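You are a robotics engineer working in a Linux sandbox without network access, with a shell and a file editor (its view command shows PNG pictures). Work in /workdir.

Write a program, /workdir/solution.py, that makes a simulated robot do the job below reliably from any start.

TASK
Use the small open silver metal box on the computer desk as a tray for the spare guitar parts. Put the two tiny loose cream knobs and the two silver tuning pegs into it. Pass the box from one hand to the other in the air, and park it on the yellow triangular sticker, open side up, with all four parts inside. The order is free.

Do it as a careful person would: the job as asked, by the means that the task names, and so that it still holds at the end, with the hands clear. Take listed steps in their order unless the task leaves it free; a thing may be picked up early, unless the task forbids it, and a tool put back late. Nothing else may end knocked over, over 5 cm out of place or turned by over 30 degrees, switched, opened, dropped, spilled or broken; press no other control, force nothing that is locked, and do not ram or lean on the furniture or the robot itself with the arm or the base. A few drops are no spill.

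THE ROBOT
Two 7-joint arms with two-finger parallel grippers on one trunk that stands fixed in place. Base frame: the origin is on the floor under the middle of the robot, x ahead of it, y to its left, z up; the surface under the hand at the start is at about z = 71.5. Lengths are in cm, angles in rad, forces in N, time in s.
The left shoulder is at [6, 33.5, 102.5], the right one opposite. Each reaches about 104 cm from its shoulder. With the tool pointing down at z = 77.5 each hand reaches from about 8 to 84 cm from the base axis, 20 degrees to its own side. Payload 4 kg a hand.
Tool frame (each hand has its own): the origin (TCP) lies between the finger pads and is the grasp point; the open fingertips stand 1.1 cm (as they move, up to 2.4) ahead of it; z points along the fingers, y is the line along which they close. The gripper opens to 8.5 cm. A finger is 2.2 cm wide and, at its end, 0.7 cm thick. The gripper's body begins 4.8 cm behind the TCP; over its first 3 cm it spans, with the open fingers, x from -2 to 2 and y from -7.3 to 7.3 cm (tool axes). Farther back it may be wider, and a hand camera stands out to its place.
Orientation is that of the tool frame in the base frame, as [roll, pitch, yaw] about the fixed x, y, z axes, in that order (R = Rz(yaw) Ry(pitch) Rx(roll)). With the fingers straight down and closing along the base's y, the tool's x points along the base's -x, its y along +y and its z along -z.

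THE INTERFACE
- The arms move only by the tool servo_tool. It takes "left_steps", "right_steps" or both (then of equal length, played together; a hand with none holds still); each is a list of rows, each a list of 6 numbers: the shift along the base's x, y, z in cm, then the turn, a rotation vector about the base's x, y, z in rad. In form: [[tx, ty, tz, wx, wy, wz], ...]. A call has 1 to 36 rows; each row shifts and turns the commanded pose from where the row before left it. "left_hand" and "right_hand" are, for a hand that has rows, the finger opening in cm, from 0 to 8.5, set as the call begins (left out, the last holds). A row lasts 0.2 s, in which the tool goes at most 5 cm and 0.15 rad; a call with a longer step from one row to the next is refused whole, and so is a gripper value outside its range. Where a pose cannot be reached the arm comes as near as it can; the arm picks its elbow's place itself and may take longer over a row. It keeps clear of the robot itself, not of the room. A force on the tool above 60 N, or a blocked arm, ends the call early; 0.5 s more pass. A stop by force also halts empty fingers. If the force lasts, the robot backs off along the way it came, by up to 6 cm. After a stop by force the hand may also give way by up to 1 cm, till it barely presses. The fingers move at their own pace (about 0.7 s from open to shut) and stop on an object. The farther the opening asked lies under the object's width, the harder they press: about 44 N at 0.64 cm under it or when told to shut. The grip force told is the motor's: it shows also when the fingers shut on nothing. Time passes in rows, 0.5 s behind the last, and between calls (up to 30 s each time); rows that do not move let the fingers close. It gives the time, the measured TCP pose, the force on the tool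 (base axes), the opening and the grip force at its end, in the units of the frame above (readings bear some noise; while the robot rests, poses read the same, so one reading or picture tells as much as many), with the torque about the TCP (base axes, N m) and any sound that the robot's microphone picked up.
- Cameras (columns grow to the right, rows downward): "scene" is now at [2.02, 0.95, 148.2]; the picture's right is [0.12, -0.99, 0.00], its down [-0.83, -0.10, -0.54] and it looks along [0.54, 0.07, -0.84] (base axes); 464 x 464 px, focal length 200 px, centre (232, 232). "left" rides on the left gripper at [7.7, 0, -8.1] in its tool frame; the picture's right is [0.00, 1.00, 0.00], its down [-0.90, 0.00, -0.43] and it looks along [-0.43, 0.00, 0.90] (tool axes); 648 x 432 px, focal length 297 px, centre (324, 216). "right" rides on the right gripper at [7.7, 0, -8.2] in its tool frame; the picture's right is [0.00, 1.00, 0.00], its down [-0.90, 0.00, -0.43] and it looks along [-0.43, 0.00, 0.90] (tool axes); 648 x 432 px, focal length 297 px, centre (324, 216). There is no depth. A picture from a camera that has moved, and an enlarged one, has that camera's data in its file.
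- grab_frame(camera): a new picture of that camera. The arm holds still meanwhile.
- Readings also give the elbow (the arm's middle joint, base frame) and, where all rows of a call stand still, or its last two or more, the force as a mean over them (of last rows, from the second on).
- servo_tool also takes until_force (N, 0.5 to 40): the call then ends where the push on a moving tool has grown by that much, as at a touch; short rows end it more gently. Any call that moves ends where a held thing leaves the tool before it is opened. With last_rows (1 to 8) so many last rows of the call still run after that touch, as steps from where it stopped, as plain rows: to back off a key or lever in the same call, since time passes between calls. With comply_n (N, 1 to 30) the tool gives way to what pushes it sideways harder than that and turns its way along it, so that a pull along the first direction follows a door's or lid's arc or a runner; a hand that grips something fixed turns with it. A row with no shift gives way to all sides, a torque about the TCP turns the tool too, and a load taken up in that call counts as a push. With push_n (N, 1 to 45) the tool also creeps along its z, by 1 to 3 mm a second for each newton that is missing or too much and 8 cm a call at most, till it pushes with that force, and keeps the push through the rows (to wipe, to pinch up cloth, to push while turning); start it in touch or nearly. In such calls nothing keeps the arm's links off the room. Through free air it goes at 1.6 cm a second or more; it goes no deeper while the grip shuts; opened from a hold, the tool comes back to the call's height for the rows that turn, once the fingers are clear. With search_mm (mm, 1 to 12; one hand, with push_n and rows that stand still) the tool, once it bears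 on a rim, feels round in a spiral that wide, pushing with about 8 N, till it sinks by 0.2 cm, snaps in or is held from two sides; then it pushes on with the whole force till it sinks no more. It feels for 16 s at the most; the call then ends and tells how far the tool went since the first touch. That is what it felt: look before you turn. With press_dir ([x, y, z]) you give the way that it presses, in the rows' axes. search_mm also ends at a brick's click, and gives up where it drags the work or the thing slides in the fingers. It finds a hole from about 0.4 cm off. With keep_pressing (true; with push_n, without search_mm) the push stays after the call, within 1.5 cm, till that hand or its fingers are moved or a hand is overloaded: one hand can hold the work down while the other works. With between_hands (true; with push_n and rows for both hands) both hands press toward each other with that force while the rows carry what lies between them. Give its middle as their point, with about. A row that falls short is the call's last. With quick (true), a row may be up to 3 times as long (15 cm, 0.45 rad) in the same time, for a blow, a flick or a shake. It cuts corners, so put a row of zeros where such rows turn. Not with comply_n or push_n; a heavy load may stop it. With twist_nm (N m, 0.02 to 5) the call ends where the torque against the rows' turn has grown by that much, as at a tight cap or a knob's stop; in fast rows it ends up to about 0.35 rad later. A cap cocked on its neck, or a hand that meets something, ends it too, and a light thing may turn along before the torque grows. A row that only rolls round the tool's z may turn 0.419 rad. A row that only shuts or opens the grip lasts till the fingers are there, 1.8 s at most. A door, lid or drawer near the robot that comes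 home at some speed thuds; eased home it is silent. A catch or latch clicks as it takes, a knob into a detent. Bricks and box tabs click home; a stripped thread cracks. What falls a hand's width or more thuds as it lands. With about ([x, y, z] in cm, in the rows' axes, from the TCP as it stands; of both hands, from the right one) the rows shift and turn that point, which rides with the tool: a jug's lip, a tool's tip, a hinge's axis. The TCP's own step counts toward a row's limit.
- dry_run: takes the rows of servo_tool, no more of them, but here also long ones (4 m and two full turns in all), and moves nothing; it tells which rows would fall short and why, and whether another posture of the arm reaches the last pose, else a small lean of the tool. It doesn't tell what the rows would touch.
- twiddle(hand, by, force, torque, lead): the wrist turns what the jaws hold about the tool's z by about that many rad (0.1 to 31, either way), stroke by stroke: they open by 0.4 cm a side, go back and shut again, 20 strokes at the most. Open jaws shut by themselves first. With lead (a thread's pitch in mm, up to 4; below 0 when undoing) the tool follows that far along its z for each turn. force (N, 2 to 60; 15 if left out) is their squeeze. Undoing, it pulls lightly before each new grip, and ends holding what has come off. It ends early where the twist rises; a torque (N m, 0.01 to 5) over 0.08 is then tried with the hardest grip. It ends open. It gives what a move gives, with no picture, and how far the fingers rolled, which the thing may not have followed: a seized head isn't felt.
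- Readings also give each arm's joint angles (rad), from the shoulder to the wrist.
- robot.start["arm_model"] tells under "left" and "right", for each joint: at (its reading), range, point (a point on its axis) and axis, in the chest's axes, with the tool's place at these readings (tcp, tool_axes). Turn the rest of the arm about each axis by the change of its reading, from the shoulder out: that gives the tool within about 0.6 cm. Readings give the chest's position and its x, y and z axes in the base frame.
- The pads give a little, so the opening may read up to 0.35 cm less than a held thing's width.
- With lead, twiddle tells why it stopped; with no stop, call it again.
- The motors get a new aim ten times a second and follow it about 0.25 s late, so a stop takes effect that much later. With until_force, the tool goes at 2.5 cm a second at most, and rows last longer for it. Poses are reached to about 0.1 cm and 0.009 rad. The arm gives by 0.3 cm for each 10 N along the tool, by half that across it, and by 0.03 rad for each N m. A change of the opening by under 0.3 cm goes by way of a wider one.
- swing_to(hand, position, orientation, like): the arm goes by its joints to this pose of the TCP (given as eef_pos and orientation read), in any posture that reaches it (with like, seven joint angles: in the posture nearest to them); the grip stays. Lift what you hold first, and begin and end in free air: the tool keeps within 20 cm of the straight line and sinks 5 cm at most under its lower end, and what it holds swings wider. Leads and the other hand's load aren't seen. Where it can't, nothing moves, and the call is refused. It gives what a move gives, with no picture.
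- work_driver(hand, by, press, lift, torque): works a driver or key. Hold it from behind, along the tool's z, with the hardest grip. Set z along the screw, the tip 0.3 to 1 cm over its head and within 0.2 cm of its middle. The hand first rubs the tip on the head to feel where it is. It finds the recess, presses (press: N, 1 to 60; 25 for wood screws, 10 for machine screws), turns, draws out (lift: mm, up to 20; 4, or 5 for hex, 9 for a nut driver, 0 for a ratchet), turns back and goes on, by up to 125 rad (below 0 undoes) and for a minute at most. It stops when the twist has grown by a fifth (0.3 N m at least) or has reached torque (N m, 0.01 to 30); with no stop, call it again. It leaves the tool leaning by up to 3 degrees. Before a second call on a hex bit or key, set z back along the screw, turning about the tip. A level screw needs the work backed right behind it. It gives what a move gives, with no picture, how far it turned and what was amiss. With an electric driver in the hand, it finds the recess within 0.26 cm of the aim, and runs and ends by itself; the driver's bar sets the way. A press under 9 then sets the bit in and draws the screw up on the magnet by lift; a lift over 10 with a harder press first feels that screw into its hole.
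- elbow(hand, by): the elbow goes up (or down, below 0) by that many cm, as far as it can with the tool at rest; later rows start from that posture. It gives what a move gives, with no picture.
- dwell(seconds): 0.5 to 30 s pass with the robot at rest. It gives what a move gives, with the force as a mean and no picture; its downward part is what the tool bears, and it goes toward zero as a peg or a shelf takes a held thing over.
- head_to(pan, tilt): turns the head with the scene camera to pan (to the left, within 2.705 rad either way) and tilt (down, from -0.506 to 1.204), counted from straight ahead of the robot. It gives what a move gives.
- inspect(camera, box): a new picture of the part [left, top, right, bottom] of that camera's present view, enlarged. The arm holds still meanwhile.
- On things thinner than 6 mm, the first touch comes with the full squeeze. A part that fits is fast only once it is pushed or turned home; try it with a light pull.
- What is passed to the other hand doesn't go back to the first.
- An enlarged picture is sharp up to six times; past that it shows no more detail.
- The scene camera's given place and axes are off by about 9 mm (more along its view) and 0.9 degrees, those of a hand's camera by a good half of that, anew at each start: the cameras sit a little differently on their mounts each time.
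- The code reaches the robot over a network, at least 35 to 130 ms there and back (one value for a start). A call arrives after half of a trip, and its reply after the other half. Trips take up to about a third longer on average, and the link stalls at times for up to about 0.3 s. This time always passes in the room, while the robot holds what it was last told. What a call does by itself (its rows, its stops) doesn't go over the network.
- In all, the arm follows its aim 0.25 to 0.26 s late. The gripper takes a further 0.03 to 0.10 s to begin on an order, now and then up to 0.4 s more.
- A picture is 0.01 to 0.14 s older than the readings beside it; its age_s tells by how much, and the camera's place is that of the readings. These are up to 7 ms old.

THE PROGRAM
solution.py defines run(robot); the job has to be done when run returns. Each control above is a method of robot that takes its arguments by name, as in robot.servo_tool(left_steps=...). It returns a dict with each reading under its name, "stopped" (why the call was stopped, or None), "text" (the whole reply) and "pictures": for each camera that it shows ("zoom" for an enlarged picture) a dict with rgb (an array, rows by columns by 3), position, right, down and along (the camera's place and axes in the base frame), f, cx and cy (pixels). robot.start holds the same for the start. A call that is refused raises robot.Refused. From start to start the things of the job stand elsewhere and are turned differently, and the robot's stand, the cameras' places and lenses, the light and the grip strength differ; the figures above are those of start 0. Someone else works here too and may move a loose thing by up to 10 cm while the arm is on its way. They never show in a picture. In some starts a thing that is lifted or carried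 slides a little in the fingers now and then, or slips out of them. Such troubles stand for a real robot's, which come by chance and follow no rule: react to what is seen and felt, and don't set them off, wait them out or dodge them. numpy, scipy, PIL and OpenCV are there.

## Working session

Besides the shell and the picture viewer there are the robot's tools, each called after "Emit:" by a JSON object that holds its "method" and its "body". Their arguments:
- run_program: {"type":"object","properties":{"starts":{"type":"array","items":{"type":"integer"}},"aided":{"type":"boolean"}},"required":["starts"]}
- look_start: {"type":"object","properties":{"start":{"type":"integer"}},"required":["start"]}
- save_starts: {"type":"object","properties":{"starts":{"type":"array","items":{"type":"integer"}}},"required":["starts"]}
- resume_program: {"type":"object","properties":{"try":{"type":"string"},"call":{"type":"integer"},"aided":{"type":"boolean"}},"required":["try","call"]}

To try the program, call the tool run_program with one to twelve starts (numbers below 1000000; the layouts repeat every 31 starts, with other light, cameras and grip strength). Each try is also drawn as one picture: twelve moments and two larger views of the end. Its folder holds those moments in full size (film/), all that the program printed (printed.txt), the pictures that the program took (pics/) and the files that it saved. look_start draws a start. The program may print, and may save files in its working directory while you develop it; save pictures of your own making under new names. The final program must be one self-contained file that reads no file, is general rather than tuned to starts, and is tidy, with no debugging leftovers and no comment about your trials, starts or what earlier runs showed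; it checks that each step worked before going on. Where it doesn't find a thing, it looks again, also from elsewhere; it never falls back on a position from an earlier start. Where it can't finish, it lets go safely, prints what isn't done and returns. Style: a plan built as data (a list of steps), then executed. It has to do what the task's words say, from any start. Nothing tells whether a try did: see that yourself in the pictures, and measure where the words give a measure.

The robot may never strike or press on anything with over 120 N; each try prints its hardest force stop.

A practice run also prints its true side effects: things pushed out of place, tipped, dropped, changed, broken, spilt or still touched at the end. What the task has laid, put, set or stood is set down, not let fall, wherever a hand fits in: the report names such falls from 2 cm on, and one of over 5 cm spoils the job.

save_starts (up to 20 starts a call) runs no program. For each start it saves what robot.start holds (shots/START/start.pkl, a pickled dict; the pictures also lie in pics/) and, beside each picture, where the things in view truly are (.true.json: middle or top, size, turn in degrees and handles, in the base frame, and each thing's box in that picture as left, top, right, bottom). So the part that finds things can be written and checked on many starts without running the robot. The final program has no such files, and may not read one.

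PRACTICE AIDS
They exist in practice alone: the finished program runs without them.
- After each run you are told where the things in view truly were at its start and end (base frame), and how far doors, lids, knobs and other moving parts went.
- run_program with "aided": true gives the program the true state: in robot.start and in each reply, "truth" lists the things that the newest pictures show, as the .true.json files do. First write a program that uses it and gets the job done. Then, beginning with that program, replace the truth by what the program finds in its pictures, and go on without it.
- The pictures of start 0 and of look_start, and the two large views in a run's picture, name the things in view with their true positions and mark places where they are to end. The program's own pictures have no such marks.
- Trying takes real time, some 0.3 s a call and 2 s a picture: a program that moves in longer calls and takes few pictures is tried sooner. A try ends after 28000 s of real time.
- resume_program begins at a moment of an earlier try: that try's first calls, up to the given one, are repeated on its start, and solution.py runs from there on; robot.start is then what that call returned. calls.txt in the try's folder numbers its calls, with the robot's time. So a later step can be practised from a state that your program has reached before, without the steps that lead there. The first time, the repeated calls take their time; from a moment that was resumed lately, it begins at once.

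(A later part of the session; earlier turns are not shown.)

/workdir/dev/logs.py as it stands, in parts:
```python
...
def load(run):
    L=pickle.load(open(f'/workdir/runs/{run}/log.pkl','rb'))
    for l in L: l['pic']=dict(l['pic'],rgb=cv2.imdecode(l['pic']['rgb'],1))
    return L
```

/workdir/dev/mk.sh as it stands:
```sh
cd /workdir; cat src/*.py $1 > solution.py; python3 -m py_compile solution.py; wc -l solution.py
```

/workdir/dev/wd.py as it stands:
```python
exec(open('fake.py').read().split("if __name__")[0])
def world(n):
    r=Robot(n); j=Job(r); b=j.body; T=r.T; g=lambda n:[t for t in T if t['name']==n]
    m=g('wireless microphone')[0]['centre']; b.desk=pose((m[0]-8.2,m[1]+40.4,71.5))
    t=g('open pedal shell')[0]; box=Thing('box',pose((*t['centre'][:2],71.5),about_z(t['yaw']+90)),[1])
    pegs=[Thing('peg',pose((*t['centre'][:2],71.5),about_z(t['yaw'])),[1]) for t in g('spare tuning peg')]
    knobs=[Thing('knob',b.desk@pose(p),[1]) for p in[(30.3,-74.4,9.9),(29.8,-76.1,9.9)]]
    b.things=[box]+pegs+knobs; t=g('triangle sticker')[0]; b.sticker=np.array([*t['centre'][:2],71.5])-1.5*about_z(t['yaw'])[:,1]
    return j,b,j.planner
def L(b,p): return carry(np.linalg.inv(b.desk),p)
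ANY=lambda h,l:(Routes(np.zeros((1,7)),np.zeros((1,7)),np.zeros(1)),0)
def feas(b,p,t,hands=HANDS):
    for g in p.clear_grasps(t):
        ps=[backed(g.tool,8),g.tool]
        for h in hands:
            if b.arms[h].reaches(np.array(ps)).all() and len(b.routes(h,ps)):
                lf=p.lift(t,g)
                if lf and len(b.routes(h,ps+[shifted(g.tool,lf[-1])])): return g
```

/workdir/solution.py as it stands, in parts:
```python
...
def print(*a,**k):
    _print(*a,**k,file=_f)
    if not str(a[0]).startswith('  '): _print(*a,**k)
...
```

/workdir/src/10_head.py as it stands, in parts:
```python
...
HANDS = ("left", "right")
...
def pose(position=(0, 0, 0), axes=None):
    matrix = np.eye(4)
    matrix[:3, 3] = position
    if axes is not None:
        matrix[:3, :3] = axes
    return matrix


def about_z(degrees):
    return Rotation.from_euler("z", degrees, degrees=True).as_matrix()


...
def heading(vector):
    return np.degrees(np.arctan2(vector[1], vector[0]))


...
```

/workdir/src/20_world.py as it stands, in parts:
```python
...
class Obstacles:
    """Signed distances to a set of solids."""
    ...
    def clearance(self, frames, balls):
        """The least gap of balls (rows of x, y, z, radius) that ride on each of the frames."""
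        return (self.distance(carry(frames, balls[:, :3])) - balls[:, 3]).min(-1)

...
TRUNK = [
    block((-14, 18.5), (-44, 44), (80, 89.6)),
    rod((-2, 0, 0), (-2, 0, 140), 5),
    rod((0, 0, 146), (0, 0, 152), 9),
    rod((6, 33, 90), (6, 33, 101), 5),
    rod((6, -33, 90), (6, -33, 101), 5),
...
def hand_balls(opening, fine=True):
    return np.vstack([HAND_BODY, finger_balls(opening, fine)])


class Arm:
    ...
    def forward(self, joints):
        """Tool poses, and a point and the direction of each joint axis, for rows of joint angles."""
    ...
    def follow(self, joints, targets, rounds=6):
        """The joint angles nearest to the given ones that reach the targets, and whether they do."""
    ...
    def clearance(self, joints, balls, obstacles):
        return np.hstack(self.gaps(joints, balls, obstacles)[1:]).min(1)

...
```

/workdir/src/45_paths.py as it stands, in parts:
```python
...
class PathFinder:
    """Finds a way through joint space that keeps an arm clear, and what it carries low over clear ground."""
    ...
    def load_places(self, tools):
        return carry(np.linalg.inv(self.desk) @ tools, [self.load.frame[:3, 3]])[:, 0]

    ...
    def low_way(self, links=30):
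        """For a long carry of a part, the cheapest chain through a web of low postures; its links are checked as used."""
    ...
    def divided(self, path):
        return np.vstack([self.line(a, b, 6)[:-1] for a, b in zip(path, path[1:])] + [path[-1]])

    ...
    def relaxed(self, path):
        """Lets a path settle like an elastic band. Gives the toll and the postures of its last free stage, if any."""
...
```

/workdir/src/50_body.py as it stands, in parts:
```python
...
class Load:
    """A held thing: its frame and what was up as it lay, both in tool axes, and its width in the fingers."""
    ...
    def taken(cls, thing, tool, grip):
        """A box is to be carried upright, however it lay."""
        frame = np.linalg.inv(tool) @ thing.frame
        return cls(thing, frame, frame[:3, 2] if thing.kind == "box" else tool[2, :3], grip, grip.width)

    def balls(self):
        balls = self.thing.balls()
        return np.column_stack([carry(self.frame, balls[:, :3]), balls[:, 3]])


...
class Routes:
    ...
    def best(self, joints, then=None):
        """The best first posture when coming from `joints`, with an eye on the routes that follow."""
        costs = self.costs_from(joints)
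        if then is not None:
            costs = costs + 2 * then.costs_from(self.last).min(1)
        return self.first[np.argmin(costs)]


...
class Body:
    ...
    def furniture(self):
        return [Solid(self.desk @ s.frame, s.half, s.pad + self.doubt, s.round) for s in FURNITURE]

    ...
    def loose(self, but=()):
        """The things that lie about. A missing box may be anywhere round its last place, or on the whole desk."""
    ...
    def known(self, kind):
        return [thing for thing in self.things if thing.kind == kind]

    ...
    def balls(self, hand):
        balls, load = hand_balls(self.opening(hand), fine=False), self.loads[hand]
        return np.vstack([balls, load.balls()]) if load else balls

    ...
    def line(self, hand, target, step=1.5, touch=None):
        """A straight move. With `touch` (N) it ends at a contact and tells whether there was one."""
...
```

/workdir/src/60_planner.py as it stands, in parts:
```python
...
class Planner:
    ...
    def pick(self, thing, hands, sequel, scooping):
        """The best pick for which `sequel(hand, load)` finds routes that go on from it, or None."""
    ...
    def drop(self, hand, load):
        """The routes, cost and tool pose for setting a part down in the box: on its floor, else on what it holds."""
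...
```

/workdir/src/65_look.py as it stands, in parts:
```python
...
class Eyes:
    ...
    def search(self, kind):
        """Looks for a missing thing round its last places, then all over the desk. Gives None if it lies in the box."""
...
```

```bash
cd /workdir && for s in 104 107 108; do echo "== $s"; grep -n -B12 -A14 '^trouble' runs/021_start$s/trace.txt | cut -c1-135 | sed 's/STOP ose now.*/STOP/' | cut -d- -f2- | head -32; done
```

```text
== 104
  pick_out #31 [0.48] peg 0.48 [ 12.89 -17.58   0.  ]  3s
  pick_out #31 [0.52] peg 0.52 [  5.  -41.2   0. ]  4s
  survey #31 [1.2, 0.48, 1.35, 0.48, 1.35, 0.48, 0.52] desk [34.9 39.9 71.5] yaw-0.0 true [] sticker [ 7.68 -5.18  0.1 ] {'left': ar
    #32 t102.1 swing r [ 16.99 -33.69  33.61] az10 t40 w8.53 F0.5  
    #33 t103.5 swing r [  9.59 -25.18  32.53] az24 t42 w8.53 F1.0  
    #34 t105.3 swing r [ -0.43 -32.6   10.23] az14 t28 w8.53 F0.5  
  check #35 [1.32, 1.22] box True [  7.66 -30.51   0.  ]  1s
    #36 t109.1 servo r [  1.36 -32.18   6.73] az15 t28 w8.53 F0.9  
    #37 t111.1 servo r [  2.44 -31.89   4.98] az15 t28 w8.53 F1.1  STOP
    #38 t112.2 servo r [  2.44 -31.8    4.95] az16 t28 w8.53 F1.6  STOP
    #39 t113.3 servo r [  1.28 -32.32   6.58] az14 t28 w8.53 F1.3  
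    #40 t114.4 servo r [ -0.46 -32.53  10.06] az14 t28 w8.53 F0.5  
34:trouble in 'pass the box from the right hand to the left': the right hand was blocked at the box
    #41 t120.1 swing r [ 17.36 -24.72  20.97] az1 t52 w8.53 F0.8  
    #42 t122.1 swing r [ 28.3  -42.23  35.41] az-28 t68 w8.53 F0.5  
    #43 t125.8 swing r [  4.53 -88.3   45.83] az-101 t45 w8.53 F0.8  
    #44 t129.1 swing r [ -8.85 -86.94  42.49] az39 t0 w8.53 F0.6  
    #45 t136.3 swing l [ -2.45 -29.99  22.06] az75 t9 w8.52 F1.0  
    #46 t137.7 swing l [ -2.28 -36.25  20.63] az31 t12 w8.52 F1.0  
    #48 t142.9 swing l [  0.39 -26.36  17.79] az-29 t10 w8.52 F1.2  
  pick_out #49 [1.1, 0.66] box 1.10 [  6.52 -25.25   0.  ]  3s
    #50 t177.9 swing l [-8.93  7.08 40.52] az-30 t0 w8.52 F0.5  
    #51 t185.5 swing r [ 22.97 -63.72  40.11] az-42 t42 w8.53 F0.8  
    #52 t188.2 swing r [ 15.93 -24.78  27.89] az20 t39 w8.53 F0.7  
    #53 t189.6 swing r [ -0.47 -27.43  10.61] az17 t20 w8.53 F1.7  
  check #54 [1.31, 1.17] box True [  6.5  -25.24   0.  ]  1s
    #55 t192.7 servo r [  1.1  -27.     6.92] az18 t20 w8.53 F1.2  
== 107
    #66 t195.0 swing l [-13.98   6.89  40.47] az-30 t0 w8.54 F1.1  
    #67 t196.5 servo r [-13.63 -87.08  42.5 ] az-158 t0 w2.98 F1.1  
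    #68 t202.3 swing r [ 21.68 -74.35  29.24] az-81 t52 w2.98 F0.1  
    #69 t203.9 swing r [ 27.93 -67.3   18.19] az-70 t48 w2.98 F0.4  
  check #70 [1.01, 1.22] knob True [ 30.57 -74.29   9.9 ]  1s
    #71 t206.8 servo r [ 29.07 -70.13  15.5 ] az-70 t48 w2.98 F0.7  
    #72 t209.0 servo r [ 30.11 -72.92  12.98] az-70 t48 w2.98 F0.2  
    #73 t210.5 servo r [ 30.1  -72.9   12.97] az-70 t48 w0.0 F0.5  
    #74 t211.9 servo r [ 30.1  -72.9   12.98] az-70 t48 w3.01 F1.1  
    #75 t212.8 servo r [ 30.   -72.78  12.87] az-70 t48 w3.01 F0.7  
    #76 t214.0 servo r [ 29.01 -69.97  15.49] az-70 t48 w3.01 F0.6  
    #77 t215.3 servo r [ 28.05 -67.29  18.3 ] az-70 t48 w3.01 F0.9  
71:trouble in 'put the first knob into the box': the right hand shut to 0.00 cm at the knob
    #78 t222.6 swing r [ 27.72 -70.93  20.39] az-38 t36 w3.01 F0.9  
    #79 t223.6 swing r [ 25.94 -72.6   19.63] az-40 t35 w3.01 F1.4  
  check #80 [1.28, 1.19] knob True [ 30.04 -75.95   9.9 ]  0s
    #81 t226.7 servo r [ 27.82 -74.09  16.29] az-40 t35 w3.01 F0.7  
    #82 t228.9 servo r [ 29.54 -75.45  12.93] az-40 t35 w3.01 F0.5  
    #83 t230.3 servo r [ 29.53 -75.44  12.95] az-40 t35 w1.02 F0.7  
    #84 t231.4 servo r [ 29.38 -75.54  14.18] az-40 t35 w1.02 F0.4  
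    #85 t232.8 servo r [ 28.05 -74.22  16.48] az-41 t35 w1.02 F1.3  
    #86 t244.0 swing r [ 25.47 -68.02  14.65] az-40 t21 w1.02 F0.7  
    #87 t246.0 swing r [ 22.88 -63.53  14.69] az-80 t12 w1.02 F0.8  
    #88 t247.5 swing r [ 24.53 -62.84  14.8 ] az-94 t19 w1.02 F1.1  
    #89 t249.1 swing r [ 27.5  -67.66  17.65] az-87 t32 w1.02 F0.4  
    #90 t250.9 swing r [ 26.29 -60.25  14.6 ] az-87 t25 w1.02 F0.4  
    #91 t252.0 swing r [ 24.28 -52.93  11.94] az-88 t19 w1.02 F1.8  
== 108
    #140 t359.6 swing r [  1.1  -89.    44.83] az-93 t34 w1.72 F0.5  
    #141 t362.2 swing r [-13.61 -87.19  42.51] az24 t0 w1.72 F0.7  
    #142 t363.8 servo l [-13.95   6.82  40.5 ] az112 t0 w2.56 F0.4  
    #143 t369.5 swing l [  2.7  -21.61  12.26] az172 t0 w2.56 F0.5  
  check #144 [0.8, 0.54] peg True [  3.67 -21.34   0.  ]  1s
    #145 t372.8 servo l [  2.72 -21.71   8.37] az-11 t0 w2.56 F1.2  
    #146 t375.1 servo l [  2.68 -21.58   4.29] az-11 t0 w2.56 F0.3  
    #147 t376.3 servo l [  2.73 -21.58   4.32] az-11 t0 w0.0 F0.9  
    #148 t377.7 servo l [  2.74 -21.58   4.32] az-11 t0 w2.58 F0.6  
    #149 t378.4 servo l [  2.73 -21.69   4.34] az-11 t0 w2.58 F0.4  
    #150 t379.6 servo l [  2.71 -21.72   8.35] az169 t0 w2.58 F0.5  
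    #151 t380.8 servo l [  2.78 -21.6   12.37] az-164 t0 w2.58 F0.3  
144:trouble in 'put the first peg into the box': the left hand shut to 0.00 cm at the peg
    #152 t389.2 swing l [ -5.32 -39.65  11.73] az163 t7 w2.58 F0.6  
    #153 t391.1 swing l [  1.9  -54.49  12.29] az-10 t10 w2.58 F0.7  
  check #154 [0.77, 0.52] peg True [  4.62 -54.9    0.  ]  1s
    #155 t394.2 servo l [  2.62 -54.57   8.42] az-10 t10 w2.58 F1.1  
    #156 t396.6 servo l [  3.32 -54.78   4.44] az-9 t10 w2.58 F0.9  
    #157 t397.9 servo l [  3.32 -54.78   4.43] az-9 t10 w0.59 F0.5  
    #158 t398.9 servo l [  3.18 -54.61   5.4 ] az-9 t10 w0.59 F0.6  
    #159 t400.3 servo l [  1.38 -54.49   7.92] az-12 t10 w0.59 F1.0  
    #160 t409.5 swing l [  3.6  -54.32   7.69] az-1 t28 w0.59 F0.3  
    #161 t411.2 swing l [  2.29 -49.8    7.82] az-11 t32 w0.59 F0.5  
    #162 t412.2 swing l [  0.6  -44.6    7.06] az-4 t30 w0.59 F1.0  
    #163 t413.1 swing l [  2.3  -40.04   7.28] az6 t30 w0.59 F0.8  
    #164 t414.1 swing l [  3.46 -35.27   7.64] az15 t32 w0.59 F0.9  
    #165 t415.1 swing l [  4.25 -31.88   7.45] az21 t32 w0.59 F0.8  
```

View /workdir/runs/021_start102/film.png

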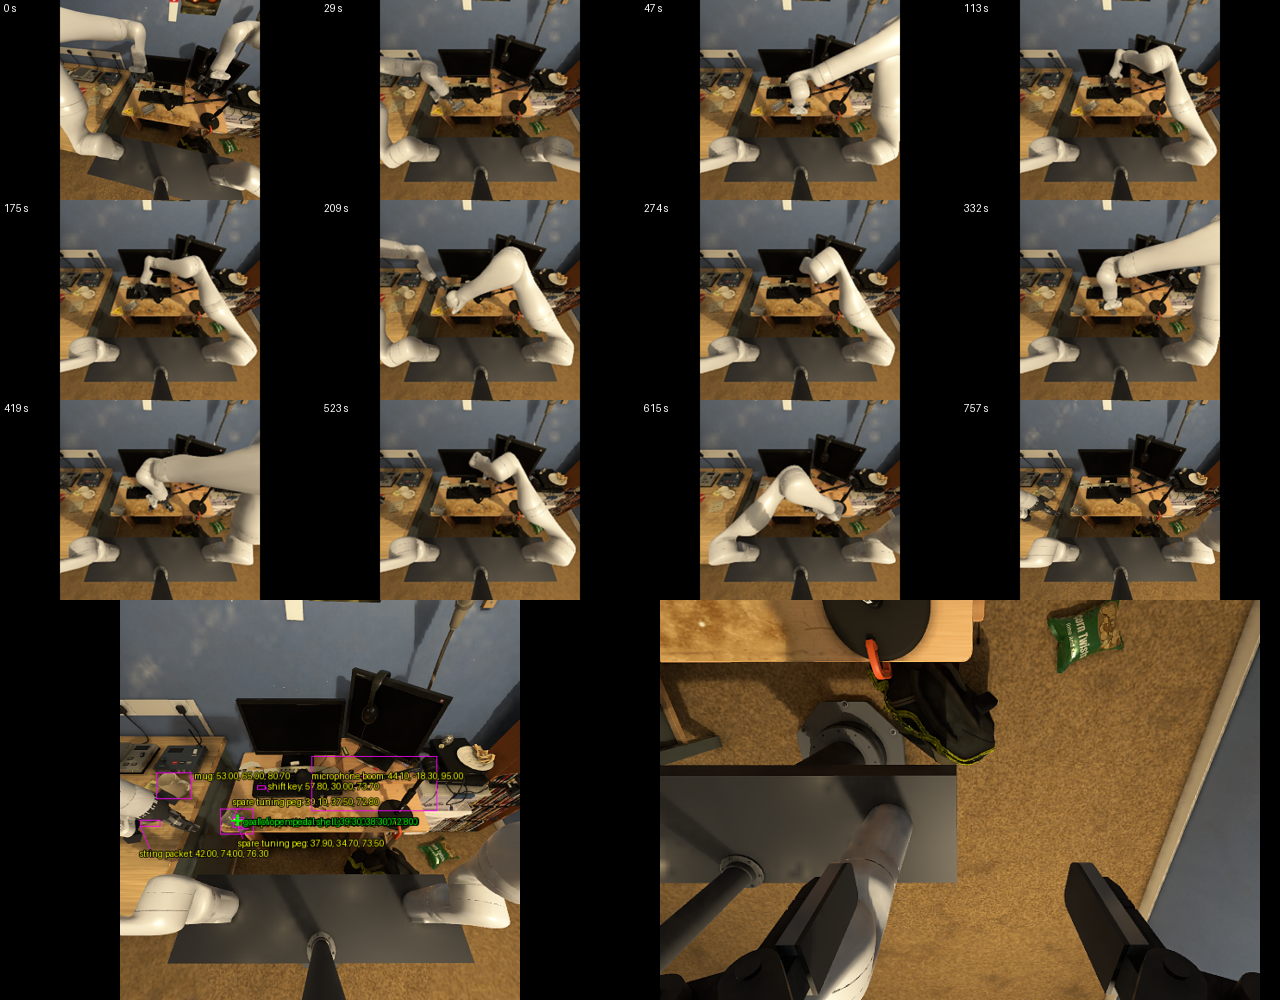

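```bash
cd /workdir && for s in 102 103 107 108 112; do echo "== $s"; awk '/^trouble/{print prev; print; n=1; next} n&&/pick_out/{print} n&&/  check .*True/&&!/box/{n=0} /^    #/{prev=$0}' runs/021_start$s/trace.txt | cut -c1-140 | sed 's/STOP .*/STOP/'; done; grep -h -o 'F[0-9.]* ' runs/021_*/trace.txt | tr -d F | sort -n | tail -5; grep -h "REFUSED" runs/021_*/trace.txt | wc -l; grep -h -o "\['.*'\]" runs/021_*/trace.txt | sort | uniq -c; grep "pick_out" runs/021_start107/trace.txt | tail -3;  grep "pick_out" runs/021_start108/trace.txt | tail -2
```

```text
== 102
    #35 t110.5 swing r [ 14.81 -31.84   9.78] az130 t35 w8.53 F1.3  
trouble in 'pass the box from the right hand to the left': the box is no longer where it was seen
  pick_out #45 [1.28, 0.95] box 1.28 [  8.39 -18.48   0.  ]  3s
    #107 t307.0 servo r [ 15.64 -35.24   7.91] az-162 t8 w1.01 F0.9  
trouble in 'put the first knob into the box': the knob slipped out of the right hand
  pick_out #122 [0.8, 0.43, 0.2, 0.4, 0.21, 0.32, 0.26, 0.38, 0.25, 0.45, 0.21, 0.3] knob 0.80 [ 10.82 -34.44   0.  ]  4s
  pick_out #130 [0.83, 0.42, 0.82, 0.5] knob 0.83 [ 10.8  -34.45   0.  ]  2s
  pick_out #140 [-0.0, 0.33, 0.85, 0.57, 0.12, 0.26, 0.28, 0.45, 0.23, 0.28] knob 0.85 [ 10.77 -34.48   0.  ]  4s
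  pick_out #149 [0.83, 0.48, 0.84, 0.48] knob 0.84 [ 10.82 -34.47   0.  ]  2s
  pick_out #156 [0.05, 0.09, 0.3, 0.37, 0.08, 0.27, 0.12, 0.26, 0.27, 0.52, 0.9, 0.65] knob 0.90 [ 10.85 -34.44   0.  ]  4s
    #264 t640.9 servo l [  3.8 -54.1   7.1] az-5 t33 w0.58 F0.7  
trouble in 'put the second peg into the box': the peg slipped out of the left hand
  pick_out #278 [0.23, 0.51] peg 0.51 [  8.72 -53.14   0.87]  3s
== 103
    #43 t127.8 servo r [  5.69 -24.79   6.46] az-9 t7 w6.67 F1.2  
trouble in 'pass the box from the right hand to the left': the box slipped out of the right hand
  pick_out #52 [1.36, 0.97] box 1.36 [  8.43 -25.15   0.  ]  3s
== 107
    #77 t215.3 servo r [ 28.05 -67.29  18.3 ] az-70 t48 w3.01 F0.9  
trouble in 'put the first knob into the box': the right hand shut to 0.00 cm at the knob
== 108
    #151 t380.8 servo l [  2.78 -21.6   12.37] az-164 t0 w2.58 F0.3  
trouble in 'put the first peg into the box': the left hand shut to 0.00 cm at the peg
== 112
    #86 t235.2 servo r [ 25.97 -60.26  14.74] az-82 t39 w1.08 F0.7  
trouble in 'put the first knob into the box': the knob slipped out of the right hand
  pick_out #97 [0.31, 0.32, 0.8, 0.49, 0.35, 0.46, 0.09, 0.34, 0.09, 0.32, 0.07, 0.35, 0.07, 0.34] knob 0.80 [ 31.49 -65.2    8.5 ]  7s
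  pick_out #104 [0.85, 0.46, 0.84, 0.46] knob 0.85 [ 31.52 -65.14   8.5 ]  2s
  pick_out #110 [0.41, 0.42, 1.03, 0.88] knob 1.03 [ 31.47 -65.12   8.5 ]  2s
    #186 t440.5 servo l [ 11.74 -18.45   8.71] az13 t0 w0.59 F0.8  
trouble in 'put the first peg into the box': the peg slipped out of the left hand
  pick_out #193 [0.57, 0.39] peg 0.57 [ 11.73 -18.78   0.  ]  4s
2.7 
2.8 
2.9 
3.0 
3.1 
1
  pick_out #32 [0.44, 0.52] peg 0.52 [  9.03 -60.53   0.  ]  6s
  pick_out #32 [0.44, 0.08, 0.13, 0.11, 0.12] peg 0.44 [  9.87 -17.3    0.  ]  10s
  pick_out #119 [0.34, 0.4, 1.3, 0.96] knob 1.30 [ 37.78 -70.12   9.9 ]  2s
  pick_out #35 [0.47, 0.18, 0.48, 0.09, 0.11] peg 0.48 [  4.61 -54.89   0.  ]  11s
  pick_out #184 [0.55, 0.5] peg 0.55 [  9.84 -28.72   0.  ]  4s
```

```bash
cd /workdir && sh dev/mk.sh && cat > dev/lint.py <<'EOF'
import ast,re,collections,builtins
src=open('/workdir/solution.py').read(); tree=ast.parse(src)
for i,l in enumerate(src.split('\n'),1):
    if len(l)>120 or l.rstrip()!=l: print('LONG',i,len(l),l.strip()[:150])
words=collections.Counter(re.findall(r'[A-Za-z_]\w*',re.sub(r'""".*?"""|#[^\n]*','',src,flags=re.S)))
top=set()
for n in tree.body:
    if isinstance(n,(ast.FunctionDef,ast.ClassDef)): top.add(n.name)
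    elif isinstance(n,ast.Assign): top|={x.id for t in n.targets for x in ast.walk(t) if isinstance(x,ast.Name)}
    elif isinstance(n,(ast.Import,ast.ImportFrom)): top|={(a.asname or a.name) for a in n.names}
print('unused top',[t for t in top if words[t]<2])
for n in ast.walk(tree):
    if isinstance(n,ast.FunctionDef):
        if words[n.name]<2 and not n.name.startswith('__'): print('unused def',n.name)
        st={x.id for x in ast.walk(n) if isinstance(x,ast.Name) and isinstance(x.ctx,ast.Store)}|{a.arg for a in n.args.args}
        ld={x.id for x in ast.walk(n) if isinstance(x,ast.Name) and isinstance(x.ctx,ast.Load)}
        if st-ld-{'_','self'}: print('unused local',n.name,st-ld-{'_','self'})
        if st&(top|set(dir(builtins)))-{'_'}: print('shadow',n.name,st&(top|set(dir(builtins)))-{'_'})
        if n.end_lineno-n.lineno>38: print('long def',n.name,n.end_lineno-n.lineno)
attrs=collections.Counter(x.attr for x in ast.walk(tree) if isinstance(x,ast.Attribute) and isinstance(x.ctx,ast.Load))
print('attrs never read',{x.attr for x in ast.walk(tree) if isinstance(x,ast.Attribute) and isinstance(x.ctx,ast.Store) and not attrs[x.attr]})
print('blank runs',[src[:m.start()].count('\n') for m in re.finditer(r'\n{4,}',src)])
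EOF
python3 dev/lint.py
```

```text
2210 solution.py
LONG 298 123 return np.array([(*point, s.pad) for s in SHAPES[self.kind] for point in outline_points(s)[::3 if s.round else 1]])
LONG 411 122 joints = np.vstack([np.hstack([self.ball_joint(upper_axes, self.signs[1]), bend, self.ball_joint(hand_axes, way)])
LONG 557 123 self.arm, self.balls, self.obstacles, self.desk, self.load, self.random = arm, balls, obstacles, desk, load, random
LONG 576 123 near_ends = (self.at_ends - 0.2 * abs(self.at_ends) - 0.15 + 0.06 * self.length(joints[:, None], self.ends)).min(1)
LONG 610 122 """For a long carry of a part, the cheapest chain through a web of low postures; its links are checked as used."""
LONG 740 121 return next(([(self.toll(stage), stage)] for stage in stages[::-1] if all(map(self.free, stage, stage[1:]))), [])
LONG 914 121 good &= (room > margin) & (slack > 0.08) & (obstacles.clearance(np.array(poses), HAND_BODY).min() > margin - 0.5)
LONG 958 122 self.call("servo_tool", **{f"{hand}_steps": [[0.0] * 6] * 2, f"{hand}_hand": float(np.clip(opening, 0, 8.5))})
LONG 1056 123 (furniture, upper, (0, 3, 5.5, STANDOFF), 0.5, 2.0, 3), (furniture, pads, (3, 5.5, STANDOFF), 0.5, 1.5, 1)]
LONG 1096 123 tracks = np.array([along([near, shifted(turned(near, tips, side, turn), back * level + aside * side + up * UP)], 5)
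LONG 1238 124 if tipping[0] <= tipped < tipping[1] and tilt < 60 and arm.reaches(box.frame @ pose(origin + HOVER * UP, axes)):
LONG 1253 123 walls, around = Obstacles(near), Obstacles(body.furniture()[1:] + body.loose(but=[load.thing, box]) + box.solids())
LONG 1596 121 blobs, _ = cv2.findContours(np.uint8(yellow > np.nanmedian(yellow) + 0.45), cv2.RETR_EXTERNAL, cv2.CHAIN_APPROX_NONE)
LONG 1605 121 # For each kind: the size and the height of its pale spot, the least paleness, and how far back on the desk it is sought.
LONG 1888 124 if Window(view, carry(thing.frame, UP), RADIUS[kind] + 2, BLURS[kind][-1]).votes(thing, thing.frame[None])[1] < 0.3:
LONG 1911 124 freedom = {"axes": tool[:3, [0, 2]].T, "spin": tool[:3, 1], "pivot": carry(tool, (0, 0, tip_reach(load.width) - 1))}
LONG 1993 121 """Picks a thing up for the first option (hands, sequel) that can be done, after a close look. Tells the hand."""
unused top ['run']
shadow texture_matches {'fit'}
shadow contour {'along'}
unused def run
unused local routes {'tools'}
unused local straight_ways {'hand'}
long def meeting 43
long def drop_between 47
shadow __init__ {'along'}
attrs never read set()
blank runs []
```

```bash
cd /workdir && cat > /tmp/a.py <<'EOF'
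import re,glob,numpy as np,cv2
im=np.full((46*12,100*12,3),255,np.uint8); P=lambda x,y:(int(-y*12+40),int((42-x)*12))
cv2.rectangle(im,P(0,0),P(50,-94),(0,0,0)); cv2.rectangle(im,P(17.5,-10),P(36.5,-56),(90,90,90)); cv2.rectangle(im,P(20.5,-56.3),P(50,-93.5),(0,120,200)); cv2.circle(im,P(8,-79.7),96,(0,0,0)); cv2.circle(im,P(8.2,-42.6),34,(0,0,0))
for f in sorted(glob.glob('runs/021_*/trace.txt')):
    last=None
    for l in open(f):
        m=re.match(r'    #\d+ t\S+ (\w+) (\w) \[(.*?)\] az(\S+) t(\S+) w(\S+) ',l)
        if not m: continue
        p=np.array(m[3].split(),float); a,t=np.radians([float(m[4]),float(m[5])]); w=float(m[6])
        q=p+1.8*np.array([np.sin(t)*np.cos(a),np.sin(t)*np.sin(a),-np.cos(t)])
        col=(255,0,0) if .95<w<1.15 else (0,0,255) if .5<w<.65 else None
        if col and last is not None and m[1]=='swing' and np.linalg.norm(q-last)<12: cv2.line(im,P(*last[:2]),P(*q[:2]),col)
        last=q if col else None
cv2.imwrite('/tmp/k1.png',im)
EOF
python3 /tmp/a.py
```

```text
(no output)
```

View /tmp/k1.png

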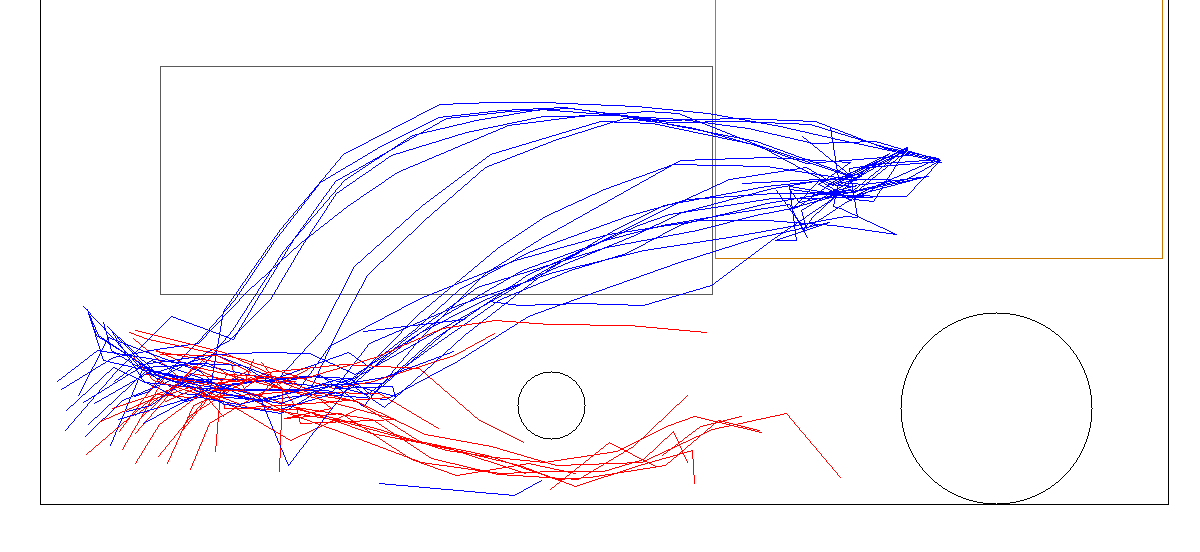

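```bash
cd /workdir && cat > /tmp/a.py <<'EOF'
import re,glob,numpy as np
for f in sorted(glob.glob('runs/021_*/trace.txt')):
    tr=[];out=[]
    for l in open(f):
        m=re.match(r'    #\d+ t\S+ (\w+) (\w) \[(.*?)\] az(\S+) t(\S+) w(\S+) ',l)
        if not m: continue
        p=np.array(m[3].split(),float); w=float(m[6])
        if .95<w<1.15: tr.append((*p,float(m[4]),float(m[5])))
        elif tr:
            T=np.array(tr); i=np.argmin(abs(T[:,1]+42)); out.append(f'{T[i].round().astype(int)}' if len(T)>8 else '-'); tr=[]
    print(f[9:17],re.search(r'desk \[(.*?)\]',open(f).read())[1],*out)
EOF
python3 /tmp/a.py; grep -A32 "check #70 " runs/021_start101/trace.txt | cut -c1-80 | head -5; awk '/w1\.0/' runs/021_start105/trace.txt | head -24 | cut -c1-70
```

```text
start101 35.  45.1 71.5 [ 29 -42  13 -31  32] [  20  -40    8 -135   10]
start102 34.9 45.  71.5 - - [  12  -34    3 -179   20] [ 22 -41   9 -70  20]
start103 29.74 39.97 71.5  [ 21 -41  10 -92   4] [  17  -40    8 -161   17]
start104 34.9 39.9 71.5 [ 31 -44  14 -29  36] [  16  -40    7 -104   28]
start105 40.06 39.93 71.51 [  20  -42    9 -124   11] [ 19 -44   9 -88  18]
start106 39.96 40.23 71.5  [ 32 -44  15  -2  35]
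start107 39.96 40.03 71.5  [  20  -43    9 -109    9] [ 19 -39   9 -68  14]
start108 39.96 40.13 71.5  [ 20 -42   9 -87  19] [ 19 -42   9 -83  19]
start109 49.9 50.  71.5 [ 32 -42  24  -6  44] [ 32 -42  17   7  41]
start110 39.96 40.03 71.51 [ 31 -46  15 -30  35] [ 32 -44  15   2  35]
start111 39.96 40.03 71.5  [ 19 -40   9 -81  14] [ 31 -42  14  -1  32]
start112 40.  40.  71.5 - - [ 24 -42  11 -43  17] [ 20 -39   9 -78  14]
    #77 t224.0 servo r [ 29.94 -72.94  12.76] az-70 t48 w1.03 F1.2  
    #78 t225.1 servo r [ 29.98 -72.95  13.91] az-70 t48 w1.03 F0.7  
    #79 t226.5 servo r [ 29.25 -71.07  16.46] az-70 t48 w1.03 F0.8  
    #80 t237.0 swing r [ 26.5  -65.03  14.74] az-79 t40 w1.03 F1.0  
    #81 t238.5 swing r [ 28.01 -62.88  17.  ] az-86 t34 w1.03 F0.8  
    #82 t239.6 swing r [ 26.97 -56.7   14.02] az-87 t26 w1.03 F0.7  
    #83 t240.6 swing r [ 24.84 -51.91  11.77] az-93 t20 w1.03 F1.0  
    #84 t241.7 swing r [ 22.43 -47.11   9.93] az-103 t15 w1.03 F0.5  
    #85 t242.7 swing r [ 19.83 -42.05   8.67] az-124 t11 w1.03 F0.9  
    #86 t243.7 swing r [ 16.96 -37.17   7.79] az-156 t10 w1.03 F1.0  
    #87 t244.6 swing r [ 14.53 -32.83   7.41] az180 t11 w1.03 F1.3  
    #88 t245.6 swing r [ 11.72 -27.93   6.64] az164 t12 w1.03 F0.8  
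    #89 t247.4 swing r [  9.66 -24.6    6.46] az-116 t3 w1.03 F0.5  
    #90 t248.9 swing r [  9.57 -28.97   6.56] az-57 t14 w1.03 F0.5  
    #91 t251.2 swing r [  8.61 -29.35   6.64] az-39 t15 w1.03 F1.2  
    #92 t253.5 swing r [ 10.14 -23.35   7.64] az12 t17 w1.03 F1.0  
    #93 t254.7 swing r [  9.55 -17.2    8.59] az37 t22 w1.03 F1.6  
    #94 t255.9 swing r [  8.05 -12.83   6.94] az48 t26 w1.03 F0.9  
    #95 t257.4 swing r [10.69 -7.05  8.98] az53 t38 w1.03 F1.6  
    #96 t258.4 swing r [ 7.23 -3.25  8.87] az61 t40 w1.03 F1.2  
    #98 t259.9 servo r [ 7.   -3.01  8.31] az60 t40 w1.03 F0.6  
    #99 t262.3 servo r [ 7.24 -3.14  3.93] az61 t40 w1.03 F1.0  
    #115 t291.9 servo r [ 29.54 -75.65  12.94] az-40 t35 w1.05 F0.9  
    #116 t292.9 servo r [ 29.5  -75.59  14.12] az-40 t35 w1.05 F1.4  
```

```bash
cd /workdir/dev && export OMP_NUM_THREADS=1; cat > t60.py <<'EOF'
exec(open('wd.py').read())
for n in map(int,sys.argv[1:]):
    j,b,p=world(n); box=b.known('box')[0]; box.frame=pose(b.sticker,about_z(heading(b.sticker-b.arms['right'].shoulder)))
    class R: pass
    for k in b.known('knob'):
        pk=p.pick(k,HANDS,p.drop,False); h=pk.hand; load=Load.taken(k,pk.way_in[-1],pk.grip); arm=b.arms[h]
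        q=pk.posture
        for T in [*pk.way_in,*pk.way_out]: q=arm.follow(q,T)[0][0]
        routes,_,tool=p.drop(h,load); goal=routes.best(q)
        O=Obstacles(b.furniture()+TRUNK+b.loose(but=[k])); balls=np.vstack([hand_balls(1.1,False),load.balls()])
        f=PathFinder(arm,balls,O,b.desk,load,b.random); f.ends,f.margin=np.array([q,goal]),1.2; f.at_ends=arm.clearance(f.ends,balls,O)
        def show(w):
            if not w: return '   none   '
            P=f.load_places(arm.forward(f.divided(w[0][1]))[0]); i=np.argmin(abs(P[:,1]+42)); return f'{w[0][0]:5.0f} x{P[i,0]:2.0f} z{P[i,2]:2.0f}'
        t0=time.process_time(); out=[show(f.relaxed([q,goal]))]; t1=time.process_time()
        for _ in range(4): out.append(show(f.relaxed(f.low_way())))
        print(n,b.desk[:2,3].round(),' | '.join(out),f'{t1-t0:.0f}s {(time.process_time()-t1)/4:.0f}s',flush=True)
        b.things.remove(k)
EOF
(python3 t60.py 8 11 13 16 > /tmp/o1 & python3 t60.py 17 18 10 4 > /tmp/o2; wait); cat /tmp/o1 /tmp/o2
```

```text
8 [35. 45.]  1430 x32 z12 |   781 x14 z 3 |  1007 x15 z 6 |   869 x14 z 3 |   892 x14 z 2 1s 5s
8 [35. 45.]  2368 x32 z10 |  1262 x21 z 7 |  1828 x20 z 4 |  1457 x23 z 8 |  1466 x26 z 8 1s 5s
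11 [35. 40.]  1009 x31 z10 |   828 x17 z 5 |  1141 x20 z 5 |   906 x19 z 5 |  1044 x20 z 5 1s 5s
11 [35. 40.]  1343 x30 z 9 |   896 x19 z 5 |  1574 x18 z 6 |  1379 x17 z 4 |   721 x16 z 3 1s 5s
13 [40. 40.]  1251 x33 z12 |   907 x19 z 5 |   990 x16 z 5 |  1236 x17 z 5 |  1268 x22 z 7 0s 5s
13 [40. 40.]  1453 x31 z 9 |  1388 x22 z 6 |  1482 x19 z 6 |  1176 x18 z 6 |  1195 x20 z 6 1s 5s
16 [50. 50.]    none    |    none    |    none    |    none    |    none    0s 5s
16 [50. 50.]  1571 x33 z15 |    none    |    none    |    none    |    none    0s 5s
17 [40. 40.]   917 x32 z12 |   709 x18 z 5 |  1206 x22 z 7 |   855 x27 z10 |   649 x17 z 4 0s 5s
17 [40. 40.]  1143 x32 z11 |  1055 x20 z 6 |   887 x21 z 6 |   947 x17 z 4 |   883 x19 z 6 0s 5s
18 [40. 40.]   967 x28 z 8 |  1060 x18 z 5 |   988 x21 z 5 |   948 x18 z 6 |  1297 x22 z 8 0s 5s
18 [40. 40.]  2546 x33 z 8 |  1383 x22 z 6 |  1295 x20 z 7 |  1298 x22 z 8 |  1383 x21 z 7 2s 6s
10 [30. 40.]  1122 x30 z 8 |  1246 x24 z 6 |   634 x16 z 4 |   934 x21 z 5 |   684 x15 z 5 1s 5s
10 [30. 40.]  1286 x29 z 8 |  1043 x19 z 4 |   912 x15 z 7 |   947 x18 z 6 |  1058 x21 z 6 1s 5sTraceback (most recent call last):
  File "/workdir/dev/t60.py", line 6, in <module>
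    pk=p.pick(k,HANDS,p.drop,False); h=pk.hand; load=Load.taken(k,pk.way_in[-1],pk.grip); arm=b.arms[h]
                                       ^^^^^^^
AttributeError: 'NoneType' object has no attribute 'hand'
```

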